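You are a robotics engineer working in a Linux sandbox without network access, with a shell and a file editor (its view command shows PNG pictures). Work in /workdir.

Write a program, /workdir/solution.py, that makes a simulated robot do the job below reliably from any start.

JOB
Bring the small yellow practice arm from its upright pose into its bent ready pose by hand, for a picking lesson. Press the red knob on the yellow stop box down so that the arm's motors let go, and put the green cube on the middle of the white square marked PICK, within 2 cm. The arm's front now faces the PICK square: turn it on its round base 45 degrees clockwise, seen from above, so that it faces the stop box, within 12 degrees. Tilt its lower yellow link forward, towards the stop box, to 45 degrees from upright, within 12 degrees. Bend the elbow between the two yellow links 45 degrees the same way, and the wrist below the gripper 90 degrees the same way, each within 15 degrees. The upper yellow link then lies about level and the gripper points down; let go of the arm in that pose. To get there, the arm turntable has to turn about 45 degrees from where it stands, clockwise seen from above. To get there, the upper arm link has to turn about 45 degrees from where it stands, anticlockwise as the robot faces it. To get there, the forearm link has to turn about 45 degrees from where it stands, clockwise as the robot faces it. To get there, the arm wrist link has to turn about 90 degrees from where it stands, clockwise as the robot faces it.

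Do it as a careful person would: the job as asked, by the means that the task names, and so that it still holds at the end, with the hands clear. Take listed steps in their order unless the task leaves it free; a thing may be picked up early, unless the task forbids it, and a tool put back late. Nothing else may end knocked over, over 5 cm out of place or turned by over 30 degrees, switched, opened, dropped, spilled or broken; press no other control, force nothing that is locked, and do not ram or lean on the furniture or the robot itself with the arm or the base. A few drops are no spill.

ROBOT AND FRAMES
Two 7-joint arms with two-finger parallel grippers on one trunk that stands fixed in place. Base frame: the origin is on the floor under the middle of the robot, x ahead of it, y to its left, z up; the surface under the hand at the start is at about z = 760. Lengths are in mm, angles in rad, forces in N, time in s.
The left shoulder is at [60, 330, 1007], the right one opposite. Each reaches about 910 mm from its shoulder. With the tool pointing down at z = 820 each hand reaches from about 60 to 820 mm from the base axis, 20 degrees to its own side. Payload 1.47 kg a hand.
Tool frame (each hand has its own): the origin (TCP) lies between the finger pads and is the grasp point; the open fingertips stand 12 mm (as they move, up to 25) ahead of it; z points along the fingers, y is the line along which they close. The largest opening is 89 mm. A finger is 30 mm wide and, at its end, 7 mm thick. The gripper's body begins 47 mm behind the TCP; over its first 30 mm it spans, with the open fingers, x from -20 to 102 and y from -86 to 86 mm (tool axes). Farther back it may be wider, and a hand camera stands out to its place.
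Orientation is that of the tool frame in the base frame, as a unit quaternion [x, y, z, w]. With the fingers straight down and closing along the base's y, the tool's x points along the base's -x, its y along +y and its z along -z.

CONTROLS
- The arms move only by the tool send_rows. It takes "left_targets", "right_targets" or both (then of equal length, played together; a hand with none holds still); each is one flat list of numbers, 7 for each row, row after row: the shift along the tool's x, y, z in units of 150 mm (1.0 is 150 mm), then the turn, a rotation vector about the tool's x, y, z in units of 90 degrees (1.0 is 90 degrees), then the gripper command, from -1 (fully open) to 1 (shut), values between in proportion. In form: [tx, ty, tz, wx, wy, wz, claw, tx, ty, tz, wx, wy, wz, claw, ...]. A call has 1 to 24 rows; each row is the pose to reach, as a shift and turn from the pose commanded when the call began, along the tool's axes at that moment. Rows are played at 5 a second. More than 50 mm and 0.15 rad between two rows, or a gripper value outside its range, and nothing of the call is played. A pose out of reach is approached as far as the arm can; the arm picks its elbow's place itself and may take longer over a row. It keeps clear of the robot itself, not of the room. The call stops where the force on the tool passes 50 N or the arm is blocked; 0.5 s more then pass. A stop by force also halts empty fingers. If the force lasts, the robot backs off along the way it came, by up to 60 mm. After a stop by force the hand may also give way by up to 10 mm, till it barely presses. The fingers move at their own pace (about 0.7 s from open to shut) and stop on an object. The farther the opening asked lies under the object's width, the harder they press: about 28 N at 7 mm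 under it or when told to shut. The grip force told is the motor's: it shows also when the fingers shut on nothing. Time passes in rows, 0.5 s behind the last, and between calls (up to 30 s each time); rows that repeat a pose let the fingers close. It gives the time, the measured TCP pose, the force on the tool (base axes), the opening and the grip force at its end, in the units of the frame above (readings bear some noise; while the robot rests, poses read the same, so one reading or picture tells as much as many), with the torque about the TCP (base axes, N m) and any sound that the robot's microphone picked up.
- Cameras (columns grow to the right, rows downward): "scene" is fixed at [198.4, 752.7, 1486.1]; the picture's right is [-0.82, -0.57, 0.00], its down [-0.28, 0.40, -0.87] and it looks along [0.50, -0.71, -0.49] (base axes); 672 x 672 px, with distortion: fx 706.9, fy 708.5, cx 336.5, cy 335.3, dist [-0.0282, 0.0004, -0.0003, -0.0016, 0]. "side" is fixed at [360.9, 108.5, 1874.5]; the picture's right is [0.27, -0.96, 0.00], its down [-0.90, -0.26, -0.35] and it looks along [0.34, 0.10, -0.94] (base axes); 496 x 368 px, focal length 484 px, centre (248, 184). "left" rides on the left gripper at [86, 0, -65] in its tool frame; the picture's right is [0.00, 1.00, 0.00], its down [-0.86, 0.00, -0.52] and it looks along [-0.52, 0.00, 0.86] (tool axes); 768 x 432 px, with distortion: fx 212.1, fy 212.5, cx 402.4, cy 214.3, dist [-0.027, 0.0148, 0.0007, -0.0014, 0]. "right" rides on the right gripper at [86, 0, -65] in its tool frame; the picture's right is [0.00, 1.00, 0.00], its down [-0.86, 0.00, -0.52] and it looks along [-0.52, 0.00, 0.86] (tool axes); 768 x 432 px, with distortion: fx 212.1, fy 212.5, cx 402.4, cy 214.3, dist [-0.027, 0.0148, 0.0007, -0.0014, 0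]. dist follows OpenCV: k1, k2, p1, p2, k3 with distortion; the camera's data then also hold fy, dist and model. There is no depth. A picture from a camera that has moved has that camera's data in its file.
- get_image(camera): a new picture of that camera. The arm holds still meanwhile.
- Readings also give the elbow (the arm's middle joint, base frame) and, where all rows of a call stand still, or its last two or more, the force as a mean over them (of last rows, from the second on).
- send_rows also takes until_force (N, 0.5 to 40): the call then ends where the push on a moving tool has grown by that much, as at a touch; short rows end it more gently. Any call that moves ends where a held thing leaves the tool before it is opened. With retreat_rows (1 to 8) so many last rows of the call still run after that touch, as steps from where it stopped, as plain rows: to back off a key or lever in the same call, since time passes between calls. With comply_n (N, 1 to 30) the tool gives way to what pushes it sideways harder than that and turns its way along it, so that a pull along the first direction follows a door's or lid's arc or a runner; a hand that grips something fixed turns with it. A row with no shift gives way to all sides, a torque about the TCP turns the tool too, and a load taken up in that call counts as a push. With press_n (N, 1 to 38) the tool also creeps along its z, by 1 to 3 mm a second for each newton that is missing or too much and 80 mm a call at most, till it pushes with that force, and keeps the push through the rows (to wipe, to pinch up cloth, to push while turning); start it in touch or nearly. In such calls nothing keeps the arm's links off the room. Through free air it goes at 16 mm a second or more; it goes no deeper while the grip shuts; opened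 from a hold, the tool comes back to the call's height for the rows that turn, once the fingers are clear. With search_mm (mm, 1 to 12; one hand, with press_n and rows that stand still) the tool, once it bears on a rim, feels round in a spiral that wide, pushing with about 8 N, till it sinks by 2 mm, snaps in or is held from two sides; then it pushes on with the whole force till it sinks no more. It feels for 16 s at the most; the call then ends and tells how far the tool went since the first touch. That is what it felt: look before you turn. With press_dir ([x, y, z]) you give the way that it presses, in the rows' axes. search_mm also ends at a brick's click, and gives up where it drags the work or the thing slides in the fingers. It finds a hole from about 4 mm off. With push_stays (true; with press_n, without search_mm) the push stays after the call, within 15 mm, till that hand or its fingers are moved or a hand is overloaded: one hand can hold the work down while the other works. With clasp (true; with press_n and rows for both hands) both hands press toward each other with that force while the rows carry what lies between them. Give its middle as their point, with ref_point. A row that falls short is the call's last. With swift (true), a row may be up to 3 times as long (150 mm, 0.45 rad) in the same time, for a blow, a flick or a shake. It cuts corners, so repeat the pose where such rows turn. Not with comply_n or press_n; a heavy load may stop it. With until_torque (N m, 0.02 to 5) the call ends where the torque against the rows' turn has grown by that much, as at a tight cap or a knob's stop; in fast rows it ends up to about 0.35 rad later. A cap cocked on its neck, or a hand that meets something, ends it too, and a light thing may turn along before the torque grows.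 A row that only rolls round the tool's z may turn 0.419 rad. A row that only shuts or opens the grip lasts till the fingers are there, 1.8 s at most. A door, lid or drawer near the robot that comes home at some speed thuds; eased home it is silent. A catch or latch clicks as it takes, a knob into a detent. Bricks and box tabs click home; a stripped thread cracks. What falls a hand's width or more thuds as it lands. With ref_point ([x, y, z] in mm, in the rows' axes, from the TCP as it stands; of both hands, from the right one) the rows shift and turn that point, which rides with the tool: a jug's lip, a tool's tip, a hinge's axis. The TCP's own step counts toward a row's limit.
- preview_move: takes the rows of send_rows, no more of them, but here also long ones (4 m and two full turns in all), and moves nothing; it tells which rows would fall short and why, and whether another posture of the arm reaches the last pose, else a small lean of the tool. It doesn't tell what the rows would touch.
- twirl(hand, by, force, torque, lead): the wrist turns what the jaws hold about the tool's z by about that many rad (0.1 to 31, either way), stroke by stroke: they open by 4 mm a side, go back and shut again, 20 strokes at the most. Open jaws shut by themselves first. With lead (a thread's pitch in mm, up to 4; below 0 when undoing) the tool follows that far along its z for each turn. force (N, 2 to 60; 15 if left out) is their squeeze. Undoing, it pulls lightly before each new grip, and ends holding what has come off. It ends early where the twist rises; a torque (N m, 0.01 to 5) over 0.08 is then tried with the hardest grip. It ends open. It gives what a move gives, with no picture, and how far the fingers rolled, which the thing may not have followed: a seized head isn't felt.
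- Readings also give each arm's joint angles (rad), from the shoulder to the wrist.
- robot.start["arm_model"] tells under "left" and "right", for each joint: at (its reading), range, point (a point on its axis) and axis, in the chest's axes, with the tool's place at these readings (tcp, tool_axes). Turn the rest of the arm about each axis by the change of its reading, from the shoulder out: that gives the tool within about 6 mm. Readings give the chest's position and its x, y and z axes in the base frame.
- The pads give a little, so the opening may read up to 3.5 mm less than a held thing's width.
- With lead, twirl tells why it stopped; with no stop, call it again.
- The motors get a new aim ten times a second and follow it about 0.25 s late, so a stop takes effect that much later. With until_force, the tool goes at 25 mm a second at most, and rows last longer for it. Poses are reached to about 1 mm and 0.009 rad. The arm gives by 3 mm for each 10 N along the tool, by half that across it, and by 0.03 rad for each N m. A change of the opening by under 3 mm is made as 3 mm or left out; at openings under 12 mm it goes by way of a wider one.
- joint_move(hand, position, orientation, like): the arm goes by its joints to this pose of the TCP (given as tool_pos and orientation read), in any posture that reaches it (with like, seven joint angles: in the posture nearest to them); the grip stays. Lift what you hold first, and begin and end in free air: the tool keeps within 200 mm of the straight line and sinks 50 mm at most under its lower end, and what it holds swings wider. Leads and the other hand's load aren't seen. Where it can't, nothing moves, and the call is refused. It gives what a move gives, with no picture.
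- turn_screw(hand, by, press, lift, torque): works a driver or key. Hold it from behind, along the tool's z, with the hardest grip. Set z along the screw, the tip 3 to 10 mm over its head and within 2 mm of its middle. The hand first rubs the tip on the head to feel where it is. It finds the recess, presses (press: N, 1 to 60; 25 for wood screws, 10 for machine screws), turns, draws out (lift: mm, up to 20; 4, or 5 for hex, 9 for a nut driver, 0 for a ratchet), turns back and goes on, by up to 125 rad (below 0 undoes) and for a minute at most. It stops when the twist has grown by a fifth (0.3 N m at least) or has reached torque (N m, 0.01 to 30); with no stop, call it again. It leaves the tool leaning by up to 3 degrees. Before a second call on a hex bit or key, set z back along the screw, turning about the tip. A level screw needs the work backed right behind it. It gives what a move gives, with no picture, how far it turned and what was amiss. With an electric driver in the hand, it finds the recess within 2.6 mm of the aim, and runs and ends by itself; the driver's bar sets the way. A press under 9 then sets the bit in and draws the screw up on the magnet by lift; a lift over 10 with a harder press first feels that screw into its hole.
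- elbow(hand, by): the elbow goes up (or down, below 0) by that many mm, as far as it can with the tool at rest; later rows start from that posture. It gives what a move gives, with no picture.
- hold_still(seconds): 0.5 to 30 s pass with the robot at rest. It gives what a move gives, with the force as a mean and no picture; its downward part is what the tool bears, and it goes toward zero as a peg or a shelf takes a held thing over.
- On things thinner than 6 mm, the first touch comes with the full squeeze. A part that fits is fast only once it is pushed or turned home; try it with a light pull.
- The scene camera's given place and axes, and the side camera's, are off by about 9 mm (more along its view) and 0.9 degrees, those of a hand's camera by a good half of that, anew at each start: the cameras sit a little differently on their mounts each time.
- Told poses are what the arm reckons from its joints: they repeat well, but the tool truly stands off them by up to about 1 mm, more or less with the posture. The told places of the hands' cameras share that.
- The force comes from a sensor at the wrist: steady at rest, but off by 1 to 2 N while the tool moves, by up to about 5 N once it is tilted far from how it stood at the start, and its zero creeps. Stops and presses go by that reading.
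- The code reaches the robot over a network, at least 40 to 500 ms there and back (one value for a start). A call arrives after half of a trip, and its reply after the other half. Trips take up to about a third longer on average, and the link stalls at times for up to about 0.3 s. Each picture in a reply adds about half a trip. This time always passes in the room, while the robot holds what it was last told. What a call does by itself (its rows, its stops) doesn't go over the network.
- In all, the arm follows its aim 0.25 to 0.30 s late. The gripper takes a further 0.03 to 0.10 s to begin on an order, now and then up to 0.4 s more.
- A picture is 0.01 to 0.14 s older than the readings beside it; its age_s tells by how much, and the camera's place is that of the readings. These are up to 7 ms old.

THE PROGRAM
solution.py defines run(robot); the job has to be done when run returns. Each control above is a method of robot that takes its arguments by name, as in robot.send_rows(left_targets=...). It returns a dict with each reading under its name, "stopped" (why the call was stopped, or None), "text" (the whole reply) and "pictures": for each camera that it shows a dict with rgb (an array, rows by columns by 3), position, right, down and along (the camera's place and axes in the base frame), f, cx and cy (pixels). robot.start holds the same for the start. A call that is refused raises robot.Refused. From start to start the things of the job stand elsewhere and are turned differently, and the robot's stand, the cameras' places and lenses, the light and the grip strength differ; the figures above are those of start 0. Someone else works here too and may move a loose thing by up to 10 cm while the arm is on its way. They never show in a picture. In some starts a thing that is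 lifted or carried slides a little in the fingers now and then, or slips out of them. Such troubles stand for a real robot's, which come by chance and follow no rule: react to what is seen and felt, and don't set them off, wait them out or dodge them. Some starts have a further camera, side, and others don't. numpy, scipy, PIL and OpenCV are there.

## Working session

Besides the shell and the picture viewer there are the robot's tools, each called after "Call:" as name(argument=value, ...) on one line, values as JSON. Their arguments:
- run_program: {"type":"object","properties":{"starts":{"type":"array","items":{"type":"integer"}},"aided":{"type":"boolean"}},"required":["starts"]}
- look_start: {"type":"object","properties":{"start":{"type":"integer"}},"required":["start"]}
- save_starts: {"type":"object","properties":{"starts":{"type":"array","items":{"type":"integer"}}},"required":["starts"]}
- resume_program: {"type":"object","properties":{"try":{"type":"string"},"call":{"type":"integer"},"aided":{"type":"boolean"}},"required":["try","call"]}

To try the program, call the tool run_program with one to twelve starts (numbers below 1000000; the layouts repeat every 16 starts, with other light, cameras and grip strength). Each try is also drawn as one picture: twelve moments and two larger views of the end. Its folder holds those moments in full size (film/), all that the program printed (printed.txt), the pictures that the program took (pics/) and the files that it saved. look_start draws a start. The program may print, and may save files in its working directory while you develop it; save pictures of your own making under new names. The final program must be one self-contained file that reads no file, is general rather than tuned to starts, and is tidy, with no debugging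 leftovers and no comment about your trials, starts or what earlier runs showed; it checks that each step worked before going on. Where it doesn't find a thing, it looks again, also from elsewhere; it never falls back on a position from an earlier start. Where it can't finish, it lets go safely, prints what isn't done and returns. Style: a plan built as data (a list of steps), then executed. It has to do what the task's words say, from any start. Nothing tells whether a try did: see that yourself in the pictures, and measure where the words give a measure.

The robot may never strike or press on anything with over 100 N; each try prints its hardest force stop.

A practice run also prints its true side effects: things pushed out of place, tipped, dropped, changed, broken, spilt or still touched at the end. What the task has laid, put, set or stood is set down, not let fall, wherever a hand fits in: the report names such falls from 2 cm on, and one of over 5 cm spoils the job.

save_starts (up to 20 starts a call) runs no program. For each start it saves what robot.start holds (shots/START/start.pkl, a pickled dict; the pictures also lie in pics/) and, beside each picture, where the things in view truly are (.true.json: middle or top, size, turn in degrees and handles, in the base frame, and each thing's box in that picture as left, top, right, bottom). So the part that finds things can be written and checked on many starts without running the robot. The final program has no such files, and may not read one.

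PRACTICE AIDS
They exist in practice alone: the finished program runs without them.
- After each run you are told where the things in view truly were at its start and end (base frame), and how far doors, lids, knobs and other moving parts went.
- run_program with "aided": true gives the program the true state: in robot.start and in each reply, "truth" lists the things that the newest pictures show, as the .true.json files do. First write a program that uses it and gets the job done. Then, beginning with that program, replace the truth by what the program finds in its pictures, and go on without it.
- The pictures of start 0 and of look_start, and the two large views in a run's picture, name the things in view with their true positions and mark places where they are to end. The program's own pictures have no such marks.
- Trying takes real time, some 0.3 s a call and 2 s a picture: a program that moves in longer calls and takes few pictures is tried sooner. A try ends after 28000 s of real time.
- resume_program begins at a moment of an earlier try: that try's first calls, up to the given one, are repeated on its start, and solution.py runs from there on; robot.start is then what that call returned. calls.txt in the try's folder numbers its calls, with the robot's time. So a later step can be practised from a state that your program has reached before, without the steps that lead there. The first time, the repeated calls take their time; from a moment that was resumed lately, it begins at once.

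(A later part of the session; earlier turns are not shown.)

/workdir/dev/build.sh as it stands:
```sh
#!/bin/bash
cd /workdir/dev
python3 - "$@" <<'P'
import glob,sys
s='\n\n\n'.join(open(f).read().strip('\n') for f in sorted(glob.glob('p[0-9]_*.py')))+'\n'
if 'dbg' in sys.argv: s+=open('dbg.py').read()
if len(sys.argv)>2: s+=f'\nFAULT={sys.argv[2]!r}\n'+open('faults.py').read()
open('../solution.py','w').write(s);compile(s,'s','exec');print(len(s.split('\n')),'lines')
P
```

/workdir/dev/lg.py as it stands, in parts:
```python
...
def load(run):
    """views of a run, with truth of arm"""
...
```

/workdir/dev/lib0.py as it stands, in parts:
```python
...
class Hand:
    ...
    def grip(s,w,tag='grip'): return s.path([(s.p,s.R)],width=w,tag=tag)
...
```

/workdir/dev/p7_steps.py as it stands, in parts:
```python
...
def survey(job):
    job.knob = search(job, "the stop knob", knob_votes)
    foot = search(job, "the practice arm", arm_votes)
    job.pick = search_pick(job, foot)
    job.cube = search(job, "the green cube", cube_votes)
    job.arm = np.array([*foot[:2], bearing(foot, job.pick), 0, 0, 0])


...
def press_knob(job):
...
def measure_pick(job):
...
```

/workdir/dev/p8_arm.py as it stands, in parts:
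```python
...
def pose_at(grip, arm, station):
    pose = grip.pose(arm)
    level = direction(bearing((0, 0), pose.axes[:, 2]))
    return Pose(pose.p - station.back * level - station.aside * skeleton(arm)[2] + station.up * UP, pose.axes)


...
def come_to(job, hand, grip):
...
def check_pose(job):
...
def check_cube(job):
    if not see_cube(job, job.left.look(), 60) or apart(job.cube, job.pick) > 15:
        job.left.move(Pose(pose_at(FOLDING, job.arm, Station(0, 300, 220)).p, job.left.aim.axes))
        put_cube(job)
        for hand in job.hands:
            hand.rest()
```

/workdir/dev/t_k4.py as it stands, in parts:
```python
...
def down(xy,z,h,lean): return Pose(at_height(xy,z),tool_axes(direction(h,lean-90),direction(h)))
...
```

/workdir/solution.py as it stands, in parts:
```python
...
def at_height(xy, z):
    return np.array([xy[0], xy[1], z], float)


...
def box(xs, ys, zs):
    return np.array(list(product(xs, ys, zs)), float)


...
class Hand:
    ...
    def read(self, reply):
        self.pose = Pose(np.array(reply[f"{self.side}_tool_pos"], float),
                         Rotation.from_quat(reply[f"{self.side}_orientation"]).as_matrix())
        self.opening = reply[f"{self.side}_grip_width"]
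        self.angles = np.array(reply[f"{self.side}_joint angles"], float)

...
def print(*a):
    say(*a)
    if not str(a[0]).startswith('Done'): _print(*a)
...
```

```bash
cd /workdir/dev; python3 - <<'E'
from lg import *
import collections
R=collections.defaultdict(list)
for run in sorted(glob.glob('/workdir/runs/018_*')+glob.glob('/workdir/runs/023_*')):
    V,H,d=load(run.split('/')[-1]);k=collections.Counter()
    for n,v in V.items():
        for name,x,sc,pos in v.fits:
            k[name]+=1
            votes={'knob_shape':knob_votes,'cube_shape':cube_votes,'sticker_shape':sticker_votes}.get(name)
            if votes:
                a=np.arange(-48,49,4.);t=votes([v],at_height(x,0)+box(a,a,[0])).max();R[name,k[name]].append((t,sc))
            else: R[name,k[name]].append((0,sc))
    R['mount',0].append((abs(H['left'].mount).max(),abs(H['right'].mount).max()))
for k,v in R.items(): v=np.array(v);print(k,len(v),'min',v.min(0),'med',np.median(v,0),'max',v.max(0))
E
grep -h "out of reach" -B1 -A1 ../runs/0[12][3458]_*/log.txt | cut -c1-220; ./build.sh; sed -n '/the hands$/,$p' ../solution.py
```

```text
('knob_shape', 1) 22 min [  1.   699.39] med [  1.   858.24] max [   1.   1030.32]
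('sticker_shape', 1) 22 min [   1.   2512.37] med [   1.   2735.32] max [   1.   3078.68]
('cube_shape', 1) 22 min [  1.   385.65] med [  1.   456.29] max [  1.   563.71]
('cube_shape', 2) 22 min [  1.   381.22] med [  1.   502.79] max [  1.   805.12]
('cube_shape', 3) 22 min [  1.   424.01] med [  1.   503.33] max [  1.   633.16]
('arm_shape', 1) 22 min [   0.   1976.54] med [   0.  2277.6] max [   0.  2730.2]
('arm_shape', 2) 22 min [   0.   7471.34] med [   0.   8329.36] max [   0.   8722.46]
('arm_shape', 3) 22 min [   0.   3641.72] med [   0.   4174.63] max [   0.  5533.2]
('arm_shape', 4) 22 min [   0.   9969.87] med [    0.   10862.51] max [    0.   12321.04]
('arm_shape', 5) 21 min [   0.   7017.37] med [   0.   7998.39] max [   0.   9080.87]
('arm_shape', 6) 21 min [    0.   11616.93] med [    0.  13339.2] max [    0.   14784.81]
('arm_shape', 7) 21 min [   0.   8029.26] med [   0.   9372.48] max [    0.  11969.3]
('arm_shape', 8) 21 min [    0.   12126.32] med [    0.   13895.98] max [    0.   17599.23]
('cube_shape', 4) 21 min [  1.   198.98] med [  1.   246.16] max [  1.   306.97]
('mount', 0) 22 min [1.18 2.44] med [6.38 6.38] max [17.78 16.32]
  #58 send_ 1 l t=116.8 p=878,80,992 F=1,2,3 w=59.3 q=0.8,1.4,-1.5,1.0,-0.9,-0.2,2.3 e=290,147,1056  
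  #59 send_20 l t=120.6 p=882,89,992 F=6,1,1 w=59.3 q=0.3,1.6,-2.0,0.4,-0.1,-0.7,2.0 e=355,301,1033  left hand out of reach, approached as far as the arm can: row 14 (row 14: the arm is stretched; short by 2.0 mm and 0.0
  #60 send_ 9 l t=121.7 p=882,90,992 F=12,-1,1 w=59.3 q=0.3,1.6,-1.9,0.4,-0.1,-0.7,2.0 e=355,301,1030  left hand out of reach, approached as far as the arm can: row 1 (row 1: the arm is stretched; short by 2.0 mm and 0.1
  #61 send_ 1 l t=122.8 p=882,90,992 F=11,-0,1 w=59.3 q=0.3,1.6,-1.9,0.4,-0.1,-0.7,2.0 e=355,301,1030  
1052 lines
# ---------------------------------------------------------------- the hands

OPEN, SHUT = 89.0, 0.0
REST_HEADINGS = {"left": 18, "right": 40}


class Hand:
    """One hand: its readings, the pose last commanded (aim), its camera and its ways of moving."""

    def __init__(self, robot, side):
        self.robot, self.side = robot, side
        self.outward = 1 if side == "left" else -1
        self.kinematics = Kinematics(robot.start, side)
        self.shoulder = self.kinematics.points[0]
        self.read(robot.start)
        self.aim, self.claw = self.pose, -1.0
        self.rest_pose = self.high_up(REST_HEADINGS[side], 500, 20)
        self.pointing_down = False
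        self.gains = colour_gains(robot.start["pictures"][side])
        self.finger_views, self.mount = [], np.zeros(3)
        camera = View(robot.start["pictures"][side], self.gains)
        self.in_camera = Pose(camera.axes @ (self.pose.p - camera.position), camera.axes @ self.pose.axes)
        self.first_view = self.view(robot.start)

    def read(self, reply):
        self.pose = Pose(np.array(reply[f"{self.side}_tool_pos"], float),
                         Rotation.from_quat(reply[f"{self.side}_orientation"]).as_matrix())
        self.opening = reply[f"{self.side}_grip_width"]
        self.angles = np.array(reply[f"{self.side}_joint angles"], float)

    def view(self, reply):
        """The reply's picture. The first few that show the open fingers also place the camera."""
        view = View(reply["pictures"][self.side], self.gains)
        view.tool = Pose(view.position + self.in_camera.p @ view.axes, view.axes.T @ self.in_camera.axes)
        view.opening = self.opening
        view.position += view.tool.axes @ self.mount
        if self.opening > OPEN - 2 and len(self.finger_views) < 3:
            self.finger_views.append(view)
            error = mount_error(self.finger_views)
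            self.mount += error
            for earlier in self.finger_views:
                earlier.position += earlier.tool.axes @ error
        for solid in finger_solids(self.opening):
            view.blank(view.tool.p + solid @ view.tool.axes.T)
        return view

    def look(self):
        return self.view(self.robot.get_image(camera=self.side))

    def play(self, poses, step=40.0, **options):
        """Go through the poses, at most a step a row. Returns whether something stopped the hand."""
        rows = []
        for start, end in zip([self.aim] + poses, poses):
            count = int(max(np.linalg.norm(end.p - start.p) / step, np.linalg.norm(start.turn_to(end)) / 0.13)) + 1
            rows += [start.toward(end, row / count) for row in range(1, count + 1)]
        for first in range(0, len(rows), 24):
            batch = rows[first:first + 24]
            targets = [float(number) for row in batch for number in
                       (*(row.p - self.aim.p) @ self.aim.axes / 150, *self.aim.turn_to(row) / (np.pi / 2), self.claw)]
            reply = self.robot.send_rows(**{f"{self.side}_targets": targets}, **options)
            self.read(reply)
            self.aim = self.pose if reply["stopped"] or "out of reach" in reply["text"] else batch[-1]
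            if reply["stopped"]:
                return True
        return False

    def move(self, *poses, step=40.0):
        """A move through free air, which has to arrive."""
        for attempt in range(3):
            if len(poses) == 1 and max(self.pose.gap(poses[0]), self.aim.gap(poses[0])) < 2.5:
                return
            if attempt:
                self.aim = self.pose
            if self.play(list(poses), step):
                raise Failure(f"the {self.side} hand was stopped on its way")
            poses = poses[-1:]
        if self.pose.gap(poses[-1]) > 8:
            raise Failure(f"the {self.side} hand cannot reach far enough")

    def feel(self, pose, force, step=5.0):
        """Go slowly towards the pose. Returns whether the hand touched something on the way."""
        return self.play([pose], step, until_force=force)

    def set_opening(self, opening):
        self.claw = 1 - 2 * opening / OPEN
        self.play([self.aim])

    def clamp(self):
        """Shut the fingers on a thing that stands fast, giving way to it. Returns the shift that centred them."""
        before, self.claw = self.pose, 1.0
        self.play([self.aim] * 6, comply_n=5)
        self.aim, across = self.pose, self.pose.axes[:, 1]
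        return across * ((self.pose.p - before.p) @ across)

    def relax(self):
        """Take the load off a held thing by aiming at where the hand is."""
        self.play([self.pose])

    def draw_back(self):
        """Back out gently from between things, opening wide if the fingers catch."""
        clear = self.aim.back(60)
        for _ in range(3):
            if not self.feel(clear, 10):
                return
            self.relax()
            self.set_opening(OPEN)
        raise Failure(f"the {self.side} hand is caught")

    def posture(self, pose, like=None):
        """Joint angles for the pose near the given ones, else with the elbow up and the fingers down."""
        if like is None:
            reach = bearing(self.shoulder, pose.p)
            twist = wrap(reach - bearing((0, 0), pose.axes[:, 0]))
            first, last = -self.outward * np.radians([reach, twist])
            like = (first, 0.4, 0, 1.7, 0, 0.7, last)
        return self.kinematics.nearest(pose, np.array(like))

    def by_joints(self, pose, angles):
        self.read(self.robot.joint_move(hand=self.side, position=pose.p.tolist(), like=angles.tolist(),
                                        orientation=Rotation.from_matrix(pose.axes).as_quat().tolist()))
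        self.aim, self.pointing_down = pose, False
        if self.pose.gap(pose) > 8:
            raise Failure(f"the {self.side} arm did not get into its posture")

    def swing(self, pose, like=None):
        """Change to another posture, from free air to free air."""
        angles = self.posture(pose, like)
        if angles is None:
            raise Failure(f"the {self.side} arm has no posture for the place")
        for halt in self.kinematics.halts(self.angles, angles):
            with suppress(self.robot.Refused):
                self.by_joints(self.kinematics.pose(halt), halt)
        self.by_joints(pose, angles)
        self.pointing_down = like is None

    def rest(self):
        """Go to this hand's own side, high up, with the fingers down."""
        if not self.pointing_down:
            self.swing(self.rest_pose)
        elif self.aim.gap(self.rest_pose) > 10:
            self.move(self.aim.raised(max(0, TABLE + 200 - self.aim.p[2])), self.rest_pose)

    def hover(self, pose):
        """Go to a pose with the fingers down, from whatever posture."""
        if not self.pointing_down:
            self.rest()
        self.move(pose)

    def high_up(self, heading, distance, lean):
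        """A pose well over the bench, on a heading from the shoulder that counts outward from straight ahead."""
        heading *= self.outward
        return from_above(self.shoulder + distance * direction(heading) + 110 * UP, heading, lean)

    def above(self, place, height, lean):
        """A pose over the place that leans away from this hand's shoulder."""
        return from_above(at_height(place, height), bearing(self.shoulder, place), lean)


# ---------------------------------------------------------------- getting to know the bench

class Job:
    """The hands, and what is known so far of the things on the bench."""

    def __init__(self, robot):
        self.robot = robot
        self.left, self.right = self.hands = Hand(robot, "left"), Hand(robot, "right")
        self.fixed_cameras = [name for name in robot.start["pictures"] if name not in ("left", "right")]
        self.overview = ([hand.first_view for hand in self.hands]
                         + [self.fixed_view(robot.start, name) for name in self.fixed_cameras])
        self.knob = self.cube = self.pick = self.arm = None
        self.arm_views = []
        self.busy = None

    @staticmethod
    def fixed_view(reply, name):
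        return View(reply["pictures"][name], colour_gains(reply["pictures"][name]))

    def other(self, hand):
        return self.right if hand is self.left else self.left

    def take(self, hand):
        """The hand, with the other one out of its way."""
        self.other(hand).rest()
        self.busy = hand
        return hand


# Other places to look from: heading, distance from the shoulder and lean.
LOOKOUTS = [(-10, 500, 35), (-18, 470, 5), (5, 560, 45)]


def search(job, name, votes, places=BENCH):
    """Find a thing anywhere on the bench, looking again from elsewhere while it isn't clearly seen."""
    for lookout in [None] + LOOKOUTS:
        if lookout:
            for hand in job.hands:
                hand.rest()
            job.overview = [job.fixed_view(job.robot.get_image(camera=camera), camera) for camera in job.fixed_cameras]
            for hand in job.hands:
                hand.hover(hand.high_up(*lookout))
                job.overview.append(hand.look())
        tally = votes(job.overview, places) + np.zeros(len(places))
        if tally.max() > 1.5:
            return places[np.argmax(tally)]
    raise Failure(f"{name} is nowhere to be seen")


def spot(view, votes, near, reach):
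    """Where a close view shows a thing that should be near a place; None if it doesn't."""
    around = np.arange(-reach, reach + 1, 4.0)
    places = at_height(near, 0) + box(around, around, [0])
    tally = votes([view], places)
    return places[np.argmax(tally), :2] if tally.max() > 0.5 else None


def search_pick(job, foot):
    """PICK is the white square that lies 45 degrees anticlockwise of the stop box, seen from the arm's foot."""
    dx, dy, _ = (BENCH - at_height(foot, 0)).T
    askew = wrap(np.degrees(np.arctan2(dy, dx)) - bearing(foot, job.knob) - 45)
    return search(job, "the PICK square", sticker_votes, BENCH[(abs(askew) < 18) & (np.hypot(dx, dy) > 120)])


def survey(job):
    job.knob = search(job, "the stop knob", knob_votes)
    foot = search(job, "the practice arm", arm_votes)
    job.pick = search_pick(job, foot)
    job.cube = search(job, "the green cube", cube_votes)
    job.arm = np.array([*foot[:2], bearing(foot, job.pick), 0, 0, 0])


# ---------------------------------------------------------------- the stop knob

FINGERTIP = 25.0


def touch_knob(hand, top):
    """Come down lightly on the knob. Returns whether it was there."""
    return hand.feel(top.raised(8), 4) or hand.feel(top.raised(-12), 3, step=1.5)


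def push_knob(hand, top):
    """Push a little deeper each time till the knob snaps in. Returns whether it then stays down."""
    if not touch_knob(hand, top):
        return False
    touch = hand.pose
    sunk = max(touch.p[2], top.p[2]) - 4
    for depth in range(4, 18):
        if hand.pose.p[2] < sunk or hand.play([touch.raised(-depth)], step=0.6):
            break
    hand.move(top.raised(8), step=10)
    return touch_knob(hand, top) and hand.pose.p[2] < sunk


def press_knob(job):
    height = KNOB_TOP + FINGERTIP
    for _ in range(4):
        hand = job.take(job.left)
        hand.hover(hand.above(job.knob, height + 90, 0))
        view = hand.look()
        near = spot(view, knob_votes, job.knob, 120)
        if near is None:
            job.overview = []
            job.knob = search(job, "the stop knob", knob_votes)
            continue
        job.knob = fit([view], knob_shape, [near], (2, 2))[0]
        top = hand.above(job.knob, height, 0)
        hand.set_opening(SHUT)
        hand.move(top.raised(30))
        stayed_down = push_knob(hand, top)
        hand.move(top.raised(90))
        hand.set_opening(OPEN)
        if stayed_down:
            return
    raise Failure("the knob does not stay down")


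# ---------------------------------------------------------------- the cube

LEAN = 20
CUBE_OPENING = 46.0
CARRY_HEIGHT = 38.0
PAD_HEIGHT = TABLE + 15
PAD = 19.0
FINGER_ROOM = box((-14, 0, 14), (-42, -35, -28, -21, 21, 28, 35, 42), (TABLE + 8, TABLE + 22))
HAND_BODY = np.vstack([box((0,), (-70, 70), (-50, -100)), box((100,), (0,), (-65,)),
                       box((0,), (0,), (0, -65, -150, -220))])


def measure_pick(job):
    for distance in (150, 230, 190):
        hand = job.take(job.left)
        hand.hover(hand.above(job.pick, PAD_HEIGHT, LEAN).back(distance))
        view = hand.look()
        near = spot(view, sticker_votes, job.pick, 48)
        if near is not None:
            job.pick = fit([view], sticker_shape, [(*near, yaw) for yaw in range(0, 90, 15)], (2, 2, 6))[0]
            return
        job.overview = []
        job.pick = search_pick(job, job.arm)
    raise Failure("the PICK square does not show from close by")


def cube_grasp(place, heading):
    """The fingers round a cube at the place, their tips just clear of the bench."""
    return from_above(at_height(place, PAD_HEIGHT), heading, LEAN).back(PAD)


def see_cube(job, view, reach):
    """Measure the cube if the view shows it within reach of its last place. Returns whether it does."""
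    near = spot(view, cube_votes, job.cube, reach)
    if near is not None:
        job.cube = fit([view], cube_shape, [(*near, yaw) for yaw in range(0, 90, 15)], (2, 2, 6))[0]
    return near is not None


def clear_of_arm(job, pose):
    """Whether the open hand and its camera keep off the practice arm."""
    pivots, links, _ = skeleton(job.arm)
    line = [at_height(job.arm, TABLE), *pivots, pivots[-1] + 50 * links[-1]]
    arm = np.vstack([np.linspace(a, b, 8) for a, b in zip(line, line[1:])])
    return np.linalg.norm((pose.p + HAND_BODY @ pose.axes.T)[:, None] - arm, axis=2).min() > 70


def choose_heading(job, hand, view, tried):
    """The way to take the cube that the hand reaches, with the most room for its fingers."""
    def cost(heading):
        crowding = share(view, "obstacle", at_height(job.cube, 0)[None], FINGER_ROOM @ turn(UP, np.radians(heading)).T)
        repeats = sum(apart(place, job.cube) < 5 and abs(wrap(heading - other, 180)) < 20 for place, other in tried)
        return 12 * crowding[0] + repeats + abs(heading - outward) / 180

    outward = bearing(hand.shoulder, job.cube)
    nearest = outward + wrap(job.cube[2] - outward, 90)
    for heading in sorted(nearest + np.array([0, -90, 90]), key=cost):
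        grasp = cube_grasp(job.cube, heading)
        if abs(heading - outward) < 100 and all(clear_of_arm(job, pose) and hand.posture(pose) is not None
                                                for pose in (grasp, grasp.raised(80))):
            return heading
    return None


def holds_cube(hand):
    return CUBE - 5 < hand.opening < CUBE + 11


def set_down(hand):
    """Lower the cube, if it is in the hand, till it stands; let go."""
    if holds_cube(hand):
        hand.feel(hand.aim.raised(PAD_HEIGHT - 3 - hand.aim.back(-PAD).p[2]), 3, step=3)
    hand.set_opening(CUBE_OPENING + 8)


def carry_cube(job, hand, heading):
    """One try at taking the cube to PICK. It is carried low, in case it slips."""
    grasp = cube_grasp(job.cube, heading)
    target = cube_grasp(job.pick, bearing(hand.shoulder, job.pick))
    hand.set_opening(CUBE_OPENING)
    hand.move(grasp.raised(45))
    if not hand.feel(grasp, 4):
        hand.set_opening(SHUT)
        try:
            if holds_cube(hand) and not hand.play([grasp.raised(CARRY_HEIGHT)], step=10):
                hand.play([target.raised(CARRY_HEIGHT)], step=18)
        finally:
            set_down(hand)
    job.cube = hand.pose.back(-PAD).p
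    hand.move(hand.aim.raised(80))
    hand.set_opening(OPEN)


def put_cube(job):
    """Take the cube to PICK till a look from above shows it on the middle."""
    hand, tried = None, []
    for _ in range(12):
        hand = job.take(hand or min(job.hands, key=lambda each: abs(apart(each.shoulder, job.cube) - 570)))
        hand.hover(hand.above(job.cube, PAD_HEIGHT, LEAN).back(150))
        view = hand.look()
        if not see_cube(job, view, 160):
            hand, job.overview = None, []
            job.cube = search(job, "the green cube", cube_votes)
            continue
        if apart(job.cube, job.pick) < 9:
            return
        heading = choose_heading(job, hand, view, tried)
        if heading is None:
            hand = job.other(hand)
            continue
        expected = job.cube
        hand.move(cube_grasp(job.cube, heading).raised(80))
        if see_cube(job, hand.look(), 120) and apart(job.cube, expected) < 8:
            tried.append((job.cube, heading))
            carry_cube(job, hand, heading + wrap(job.cube[2] - heading, 90))
    raise Failure("the cube would not go on the PICK square")


# ---------------------------------------------------------------- moving the practice arm

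ANGLES = (FACING, TILT, ELBOW, WRIST)
READY = np.array([0, 0, -45, 45, 45, 90])
TOLERANCES = {FACING: 12, TILT: 12, ELBOW: 15, WRIST: 15}
JOINT_NAMES = {FACING: "turntable", TILT: "lower link", ELBOW: "elbow", WRIST: "wrist"}


def pinch(arm, radius, depth, pitch, camera_side):
    """From the front, with a finger on each side plate of the lower link."""
    pivots, links, hinge = skeleton(arm)
    pads = pivots[0] + radius * links[0] + depth * np.cross(links[0], hinge)
    return Pose(pads, tool_axes(direction(arm[FACING] + 180, -pitch), camera_side)).back(13)


def straddle(arm, link, radius):
    """From the side, with a finger before and behind the link and the camera towards its pivot.

    The pads are centred on the near side plate; deeper in they would sink between the plates.
    """
    pivots, links, hinge = skeleton(arm)
    return Pose(pivots[link] + radius * links[link], tool_axes(hinge, -links[link])).back(20)


# A place to stop at, measured from the grip's pose, and the practice arm's values to see from there.
Station = namedtuple("Station", "back aside up seen", defaults=[()])

# pose: the hand on the link, for a state of the practice arm. width: the link between the fingers.
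# posture: the robot's joints at the first station of the way in, or None to keep the posture.
# limits: the error allowed in each joint that the grip sets. slack: the share of a move lost in the pads.
# by_feel: while the link stays in the fingers, the hand's pose tells its angle better than a picture does.
Grip = namedtuple("Grip", "pose opening width posture way_in way_out limits slack by_feel", defaults=[0, False])

TURNING = Grip(pose=lambda arm: pinch(arm, 115, 7, 17, UP), opening=OPEN, width=59,
               posture=(1.5, 0.6, -1.1, 2.25, 0.45, -0.5, 0.25),
               way_in=[Station(220, -70, 30, (X, Y)), Station(110, 0, 0, (X, Y))],
               way_out=[Station(120, 0, 0, (FACING,)), Station(170, 110, 40)],
               limits={FACING: 7}, slack=0.02, by_feel=True)
TILTING = Grip(pose=lambda arm: pinch(arm, 130, 5, 8 - arm[TILT] / 4, -UP), opening=OPEN, width=59,
               posture=(0.8, 0.6, -0.8, 1.8, 2.4, 0.9, 1.0),
               way_in=[Station(170, 110, 40), Station(110, 0, 0)],
               way_out=[Station(85, 0, 0), Station(85, 170, 0, (TILT,)), Station(100, 260, 170)],
               limits={FACING: 8, TILT: 7}, slack=0.04, by_feel=True)
BENDING = Grip(pose=lambda arm: straddle(arm, 1, 85), opening=70, width=33.5,
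               posture=(1.2, 0.8, -0.6, 1.3, -1.1, 1.4, -0.2),
               way_in=[Station(0, 168, 80, (FACING, TILT, ELBOW)), Station(0, 108, 0, (FACING, TILT, ELBOW))],
               way_out=[Station(0, 118, 0, ANGLES)],
               limits={FACING: 8, TILT: 8, ELBOW: 8})
FOLDING = Grip(pose=lambda arm: straddle(arm, 2, 42), opening=70, width=24,
               posture=None,
               way_in=[Station(0, 120, 0, ANGLES)],
               way_out=[Station(0, 140, 0, ANGLES)],
               limits={WRIST: 9})


def misses(job):
    """What each of the practice arm's values lacks to the ready pose."""
    lack = wrap(READY - job.arm)
    lack[[X, Y, FACING]] = 0, 0, wrap(bearing(job.arm, job.pick) + READY[FACING] - job.arm[FACING])
    return lack


def pose_at(grip, arm, station):
    pose = grip.pose(arm)
    level = direction(bearing((0, 0), pose.axes[:, 2]))
    return Pose(pose.p - station.back * level - station.aside * skeleton(arm)[2] + station.up * UP, pose.axes)


def see_arm(job, hand, seen, guesses=()):
    """Look, and fit the practice arm to all looks since it was last touched."""
    if not seen:
        return
    if X in seen:
        reach = np.arange(-48, 49, 8)
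        guesses = [job.arm + (dx, dy, 0, 0, 0, 0) for dx, dy in product(reach, reach)]
    elif len(seen) > 1:
        guesses = [*guesses, *(job.arm + by * np.eye(6)[value] for value in seen for by in (-20, -10, 10, 20))]
    steps = [size * (value in seen) for value, size in enumerate((3, 3, 4, 3, 4, 8))]
    station = hand.aim
    for place in (station, station.back(40).raised(40)):
        hand.move(place)
        job.arm_views.append(hand.look())
        arm, agreement = fit(job.arm_views, arm_shape, [job.arm, *guesses], steps)
        if agreement > 500:
            job.arm = arm
            if X in seen:
                job.arm[FACING] = bearing(arm, job.pick)
            hand.move(station)
            return
    raise Failure("the practice arm does not show where it should be")


def come_to(job, hand, grip):
    if grip.posture:
        job.arm_views = []
        hand.swing(pose_at(grip, job.arm, grip.way_in[0]), grip.posture)
    for station in grip.way_in:
        hand.move(pose_at(grip, job.arm, station))
        see_arm(job, hand, station.seen)


def holds_link(hand, grip):
    return abs(hand.opening - grip.width) < 5


def lead(hand, grip, start, change):
    """Lead the link along its arc, going on by as much as the hand lags. Returns whether it is still held."""
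    arc = [grip.pose(start + percent / 100 * (1 + grip.slack) * change) for percent in range(131)]
    told = 0
    for _ in range(3):
        done = int(np.argmin([hand.pose.gap(pose) for pose in arc]))
        end = min(told + 100 - done, 130)
        if end < told + 2 or not holds_link(hand, grip):
            break
        if hand.play(arc[end:told:-3][::-1], until_force=35):
            return False
        told = end
    return holds_link(hand, grip)


def move_link(job, hand, grip, change):
    """Take hold, lead the link, let go, and find out where it has stayed."""
    start = left_at = job.arm.copy()
    job.arm_views, outcomes, led = [], [], False
    hand.set_opening(grip.opening)
    hand.move(pose_at(grip, start, grip.way_in[-1]))
    if not hand.feel(grip.pose(start), 6):
        try:
            start[[X, Y]] += hand.clamp()[:2]
            led = lead(hand, grip, start, change)
        finally:
            hand.relax()
            hand.set_opening(grip.opening)
        outcomes = [start + part * change for part in np.linspace(0, 1.2, 49)]
        job.arm = left_at = min(outcomes, key=lambda arm: hand.pose.gap(grip.pose(arm)))
    hand.draw_back()
    for station in grip.way_out:
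        hand.move(pose_at(grip, left_at, station))
        if not (led and grip.by_feel):
            see_arm(job, hand, station.seen, outcomes)


def set_joints(job, grip):
    """Move the grip's joints till they are found within its limits."""
    hand = job.take(job.left)
    come_to(job, hand, grip)
    for attempt in range(3):
        lack = misses(job)
        excess = abs(lack) / [grip.limits.get(value, np.inf) for value in range(6)]
        if excess.max() < 1:
            return
        if attempt:
            hand.move(*[pose_at(grip, job.arm, station) for station in grip.way_out[::-1]])
        move_link(job, hand, grip, lack * (excess > 0.4))
    if any(abs(misses(job)[value]) > TOLERANCES[value] for value in grip.limits):
        raise Failure("the link does not stay where it is led")


def joints_off(job, margin):
    """Back away, see the whole practice arm, and name the joints that are not well within tolerance."""
    hand = job.left
    place = pose_at(FOLDING, job.arm, Station(0, 230, 70)).p
    hand.move(Pose(place, tool_axes(direction(job.arm[FACING] - 90, -15), UP)))
    hand.set_opening(OPEN)
    see_arm(job, hand, ANGLES)
    return [JOINT_NAMES[value] for value in ANGLES if abs(misses(job)[value]) > TOLERANCES[value] - margin]


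def check_pose(job):
    if joints_off(job, 3):
        for grip in (BENDING, FOLDING):
            set_joints(job, grip)
        off = joints_off(job, 0)
        if off:
            raise Failure("out of pose: " + ", ".join(off))


def check_cube(job):
    if not see_cube(job, job.left.look(), 60) or apart(job.cube, job.pick) > 15:
        job.left.move(Pose(pose_at(FOLDING, job.arm, Station(0, 300, 220)).p, job.left.aim.axes))
        put_cube(job)
        for hand in job.hands:
            hand.rest()


# ---------------------------------------------------------------- the plan

Step = namedtuple("Step", "task action arguments", defaults=[()])

PLAN = [
    Step("find the things on the bench", survey),
    Step("press the stop knob", press_knob),
    Step("measure the PICK square", measure_pick),
    Step("put the green cube on PICK", put_cube),
    Step("turn the practice arm to face the stop box", set_joints, (TURNING,)),
    Step("tilt the lower link", set_joints, (TILTING,)),
    Step("bend the elbow", set_joints, (BENDING,)),
    Step("bend the wrist", set_joints, (FOLDING,)),
    Step("check the pose with the hands clear", check_pose),
    Step("check that the cube is still on PICK", check_cube),
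]


def withdraw(job):
    """Draw the working hand back if it is near things; the steps have set down and let go of what it held."""
    hand = job.busy
    if hand and (hand.pose.p[2] < KNOB_TOP + 60 or not clear_of_arm(job, hand.pose)):
        with suppress(Failure, job.robot.Refused):
            hand.relax()
            hand.draw_back()


def run(robot):
    job = Job(robot)
    for number, step in enumerate(PLAN):
        try:
            step.action(job, *step.arguments)
        except (Failure, robot.Refused) as trouble:
            print(f"Stopped: {trouble}.")
            print("Not done: " + "; ".join(later.task for later in PLAN[number:]) + ".")
            withdraw(job)
            return
        print(f"Done: {step.task}.")
```

```bash
cd /workdir/dev; grep -l "out of reach" ../runs/0[12][3458]_*/log.txt; python3 - <<'E'
def sub(f,a,b,n=1):
    s=open(f).read();assert s.count(a)==n,(f,a,s.count(a));open(f,'w').write(s.replace(a,b))
def doc(f,head,text): sub(f,head+'\n',head+'\n    """'+text+'"""\n')
doc('p7_steps.py','def survey(job):','Rough places for all things; each is measured again from close by before it is touched.')
doc('p7_steps.py','def press_knob(job):','Press the knob with the shut fingertips till it is felt to stay down.')
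doc('p7_steps.py','def measure_pick(job):','Find the middle of the square while it is still bare.')
doc('p8_arm.py','def pose_at(grip, arm, station):',"The hand's pose at a station of the grip.")
doc('p8_arm.py','def come_to(job, hand, grip):',"Take up the grip's posture and go its way in, measuring the practice arm on the way.")
doc('p8_arm.py','def check_pose(job):','Look at the free-standing arm, and set its joints once more if one is off.')
doc('p8_arm.py','def check_cube(job):','Look at PICK again, and put the cube back if it is no longer on the middle.')
sub('p8_arm.py','"""Look, and fit the practice arm to all looks since it was last touched."""','"""Fit the practice arm to all looks since it was last touched; if it doesn\'t show, look from farther off."""')
E
./build.sh; cd ..; awk 'length>120{print FNR": "length}' solution.py; python3 -m pyflakes solution.py 2>&1 | head; grep -n -i "dbg\|truth\|pickle\|open(\|fault \|trial\|run 0" solution.py; python3 - <<'E'
import ast,re
s=open('/workdir/solution.py').read();t=ast.parse(s)
names=[n.name for n in ast.walk(t) if isinstance(n,(ast.FunctionDef,ast.ClassDef))]+[x.id for n in t.body if isinstance(n,ast.Assign) for g in n.targets for x in ast.walk(g) if isinstance(x,ast.Name)]+re.findall(r'self\.(\w+) =',s)
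print('used once:',[n for n in set(names) if len(re.findall(r'\b'+n+r'\b',s))<2])
E
cp solution.py dev/final_v1.py; python3 -c "
print([(n,n%16) for n in (1508,2711,4014,6021,9000,14009,26012,38001,52011,77007,300003,999997)])"
```

```text
../runs/013_start1/log.txt
1059 lines
python3.13: No module named pyflakes
used once: ['run']
[(1508, 4), (2711, 7), (4014, 14), (6021, 5), (9000, 8), (14009, 9), (26012, 12), (38001, 1), (52011, 11), (77007, 15), (300003, 3), (999997, 13)]
```

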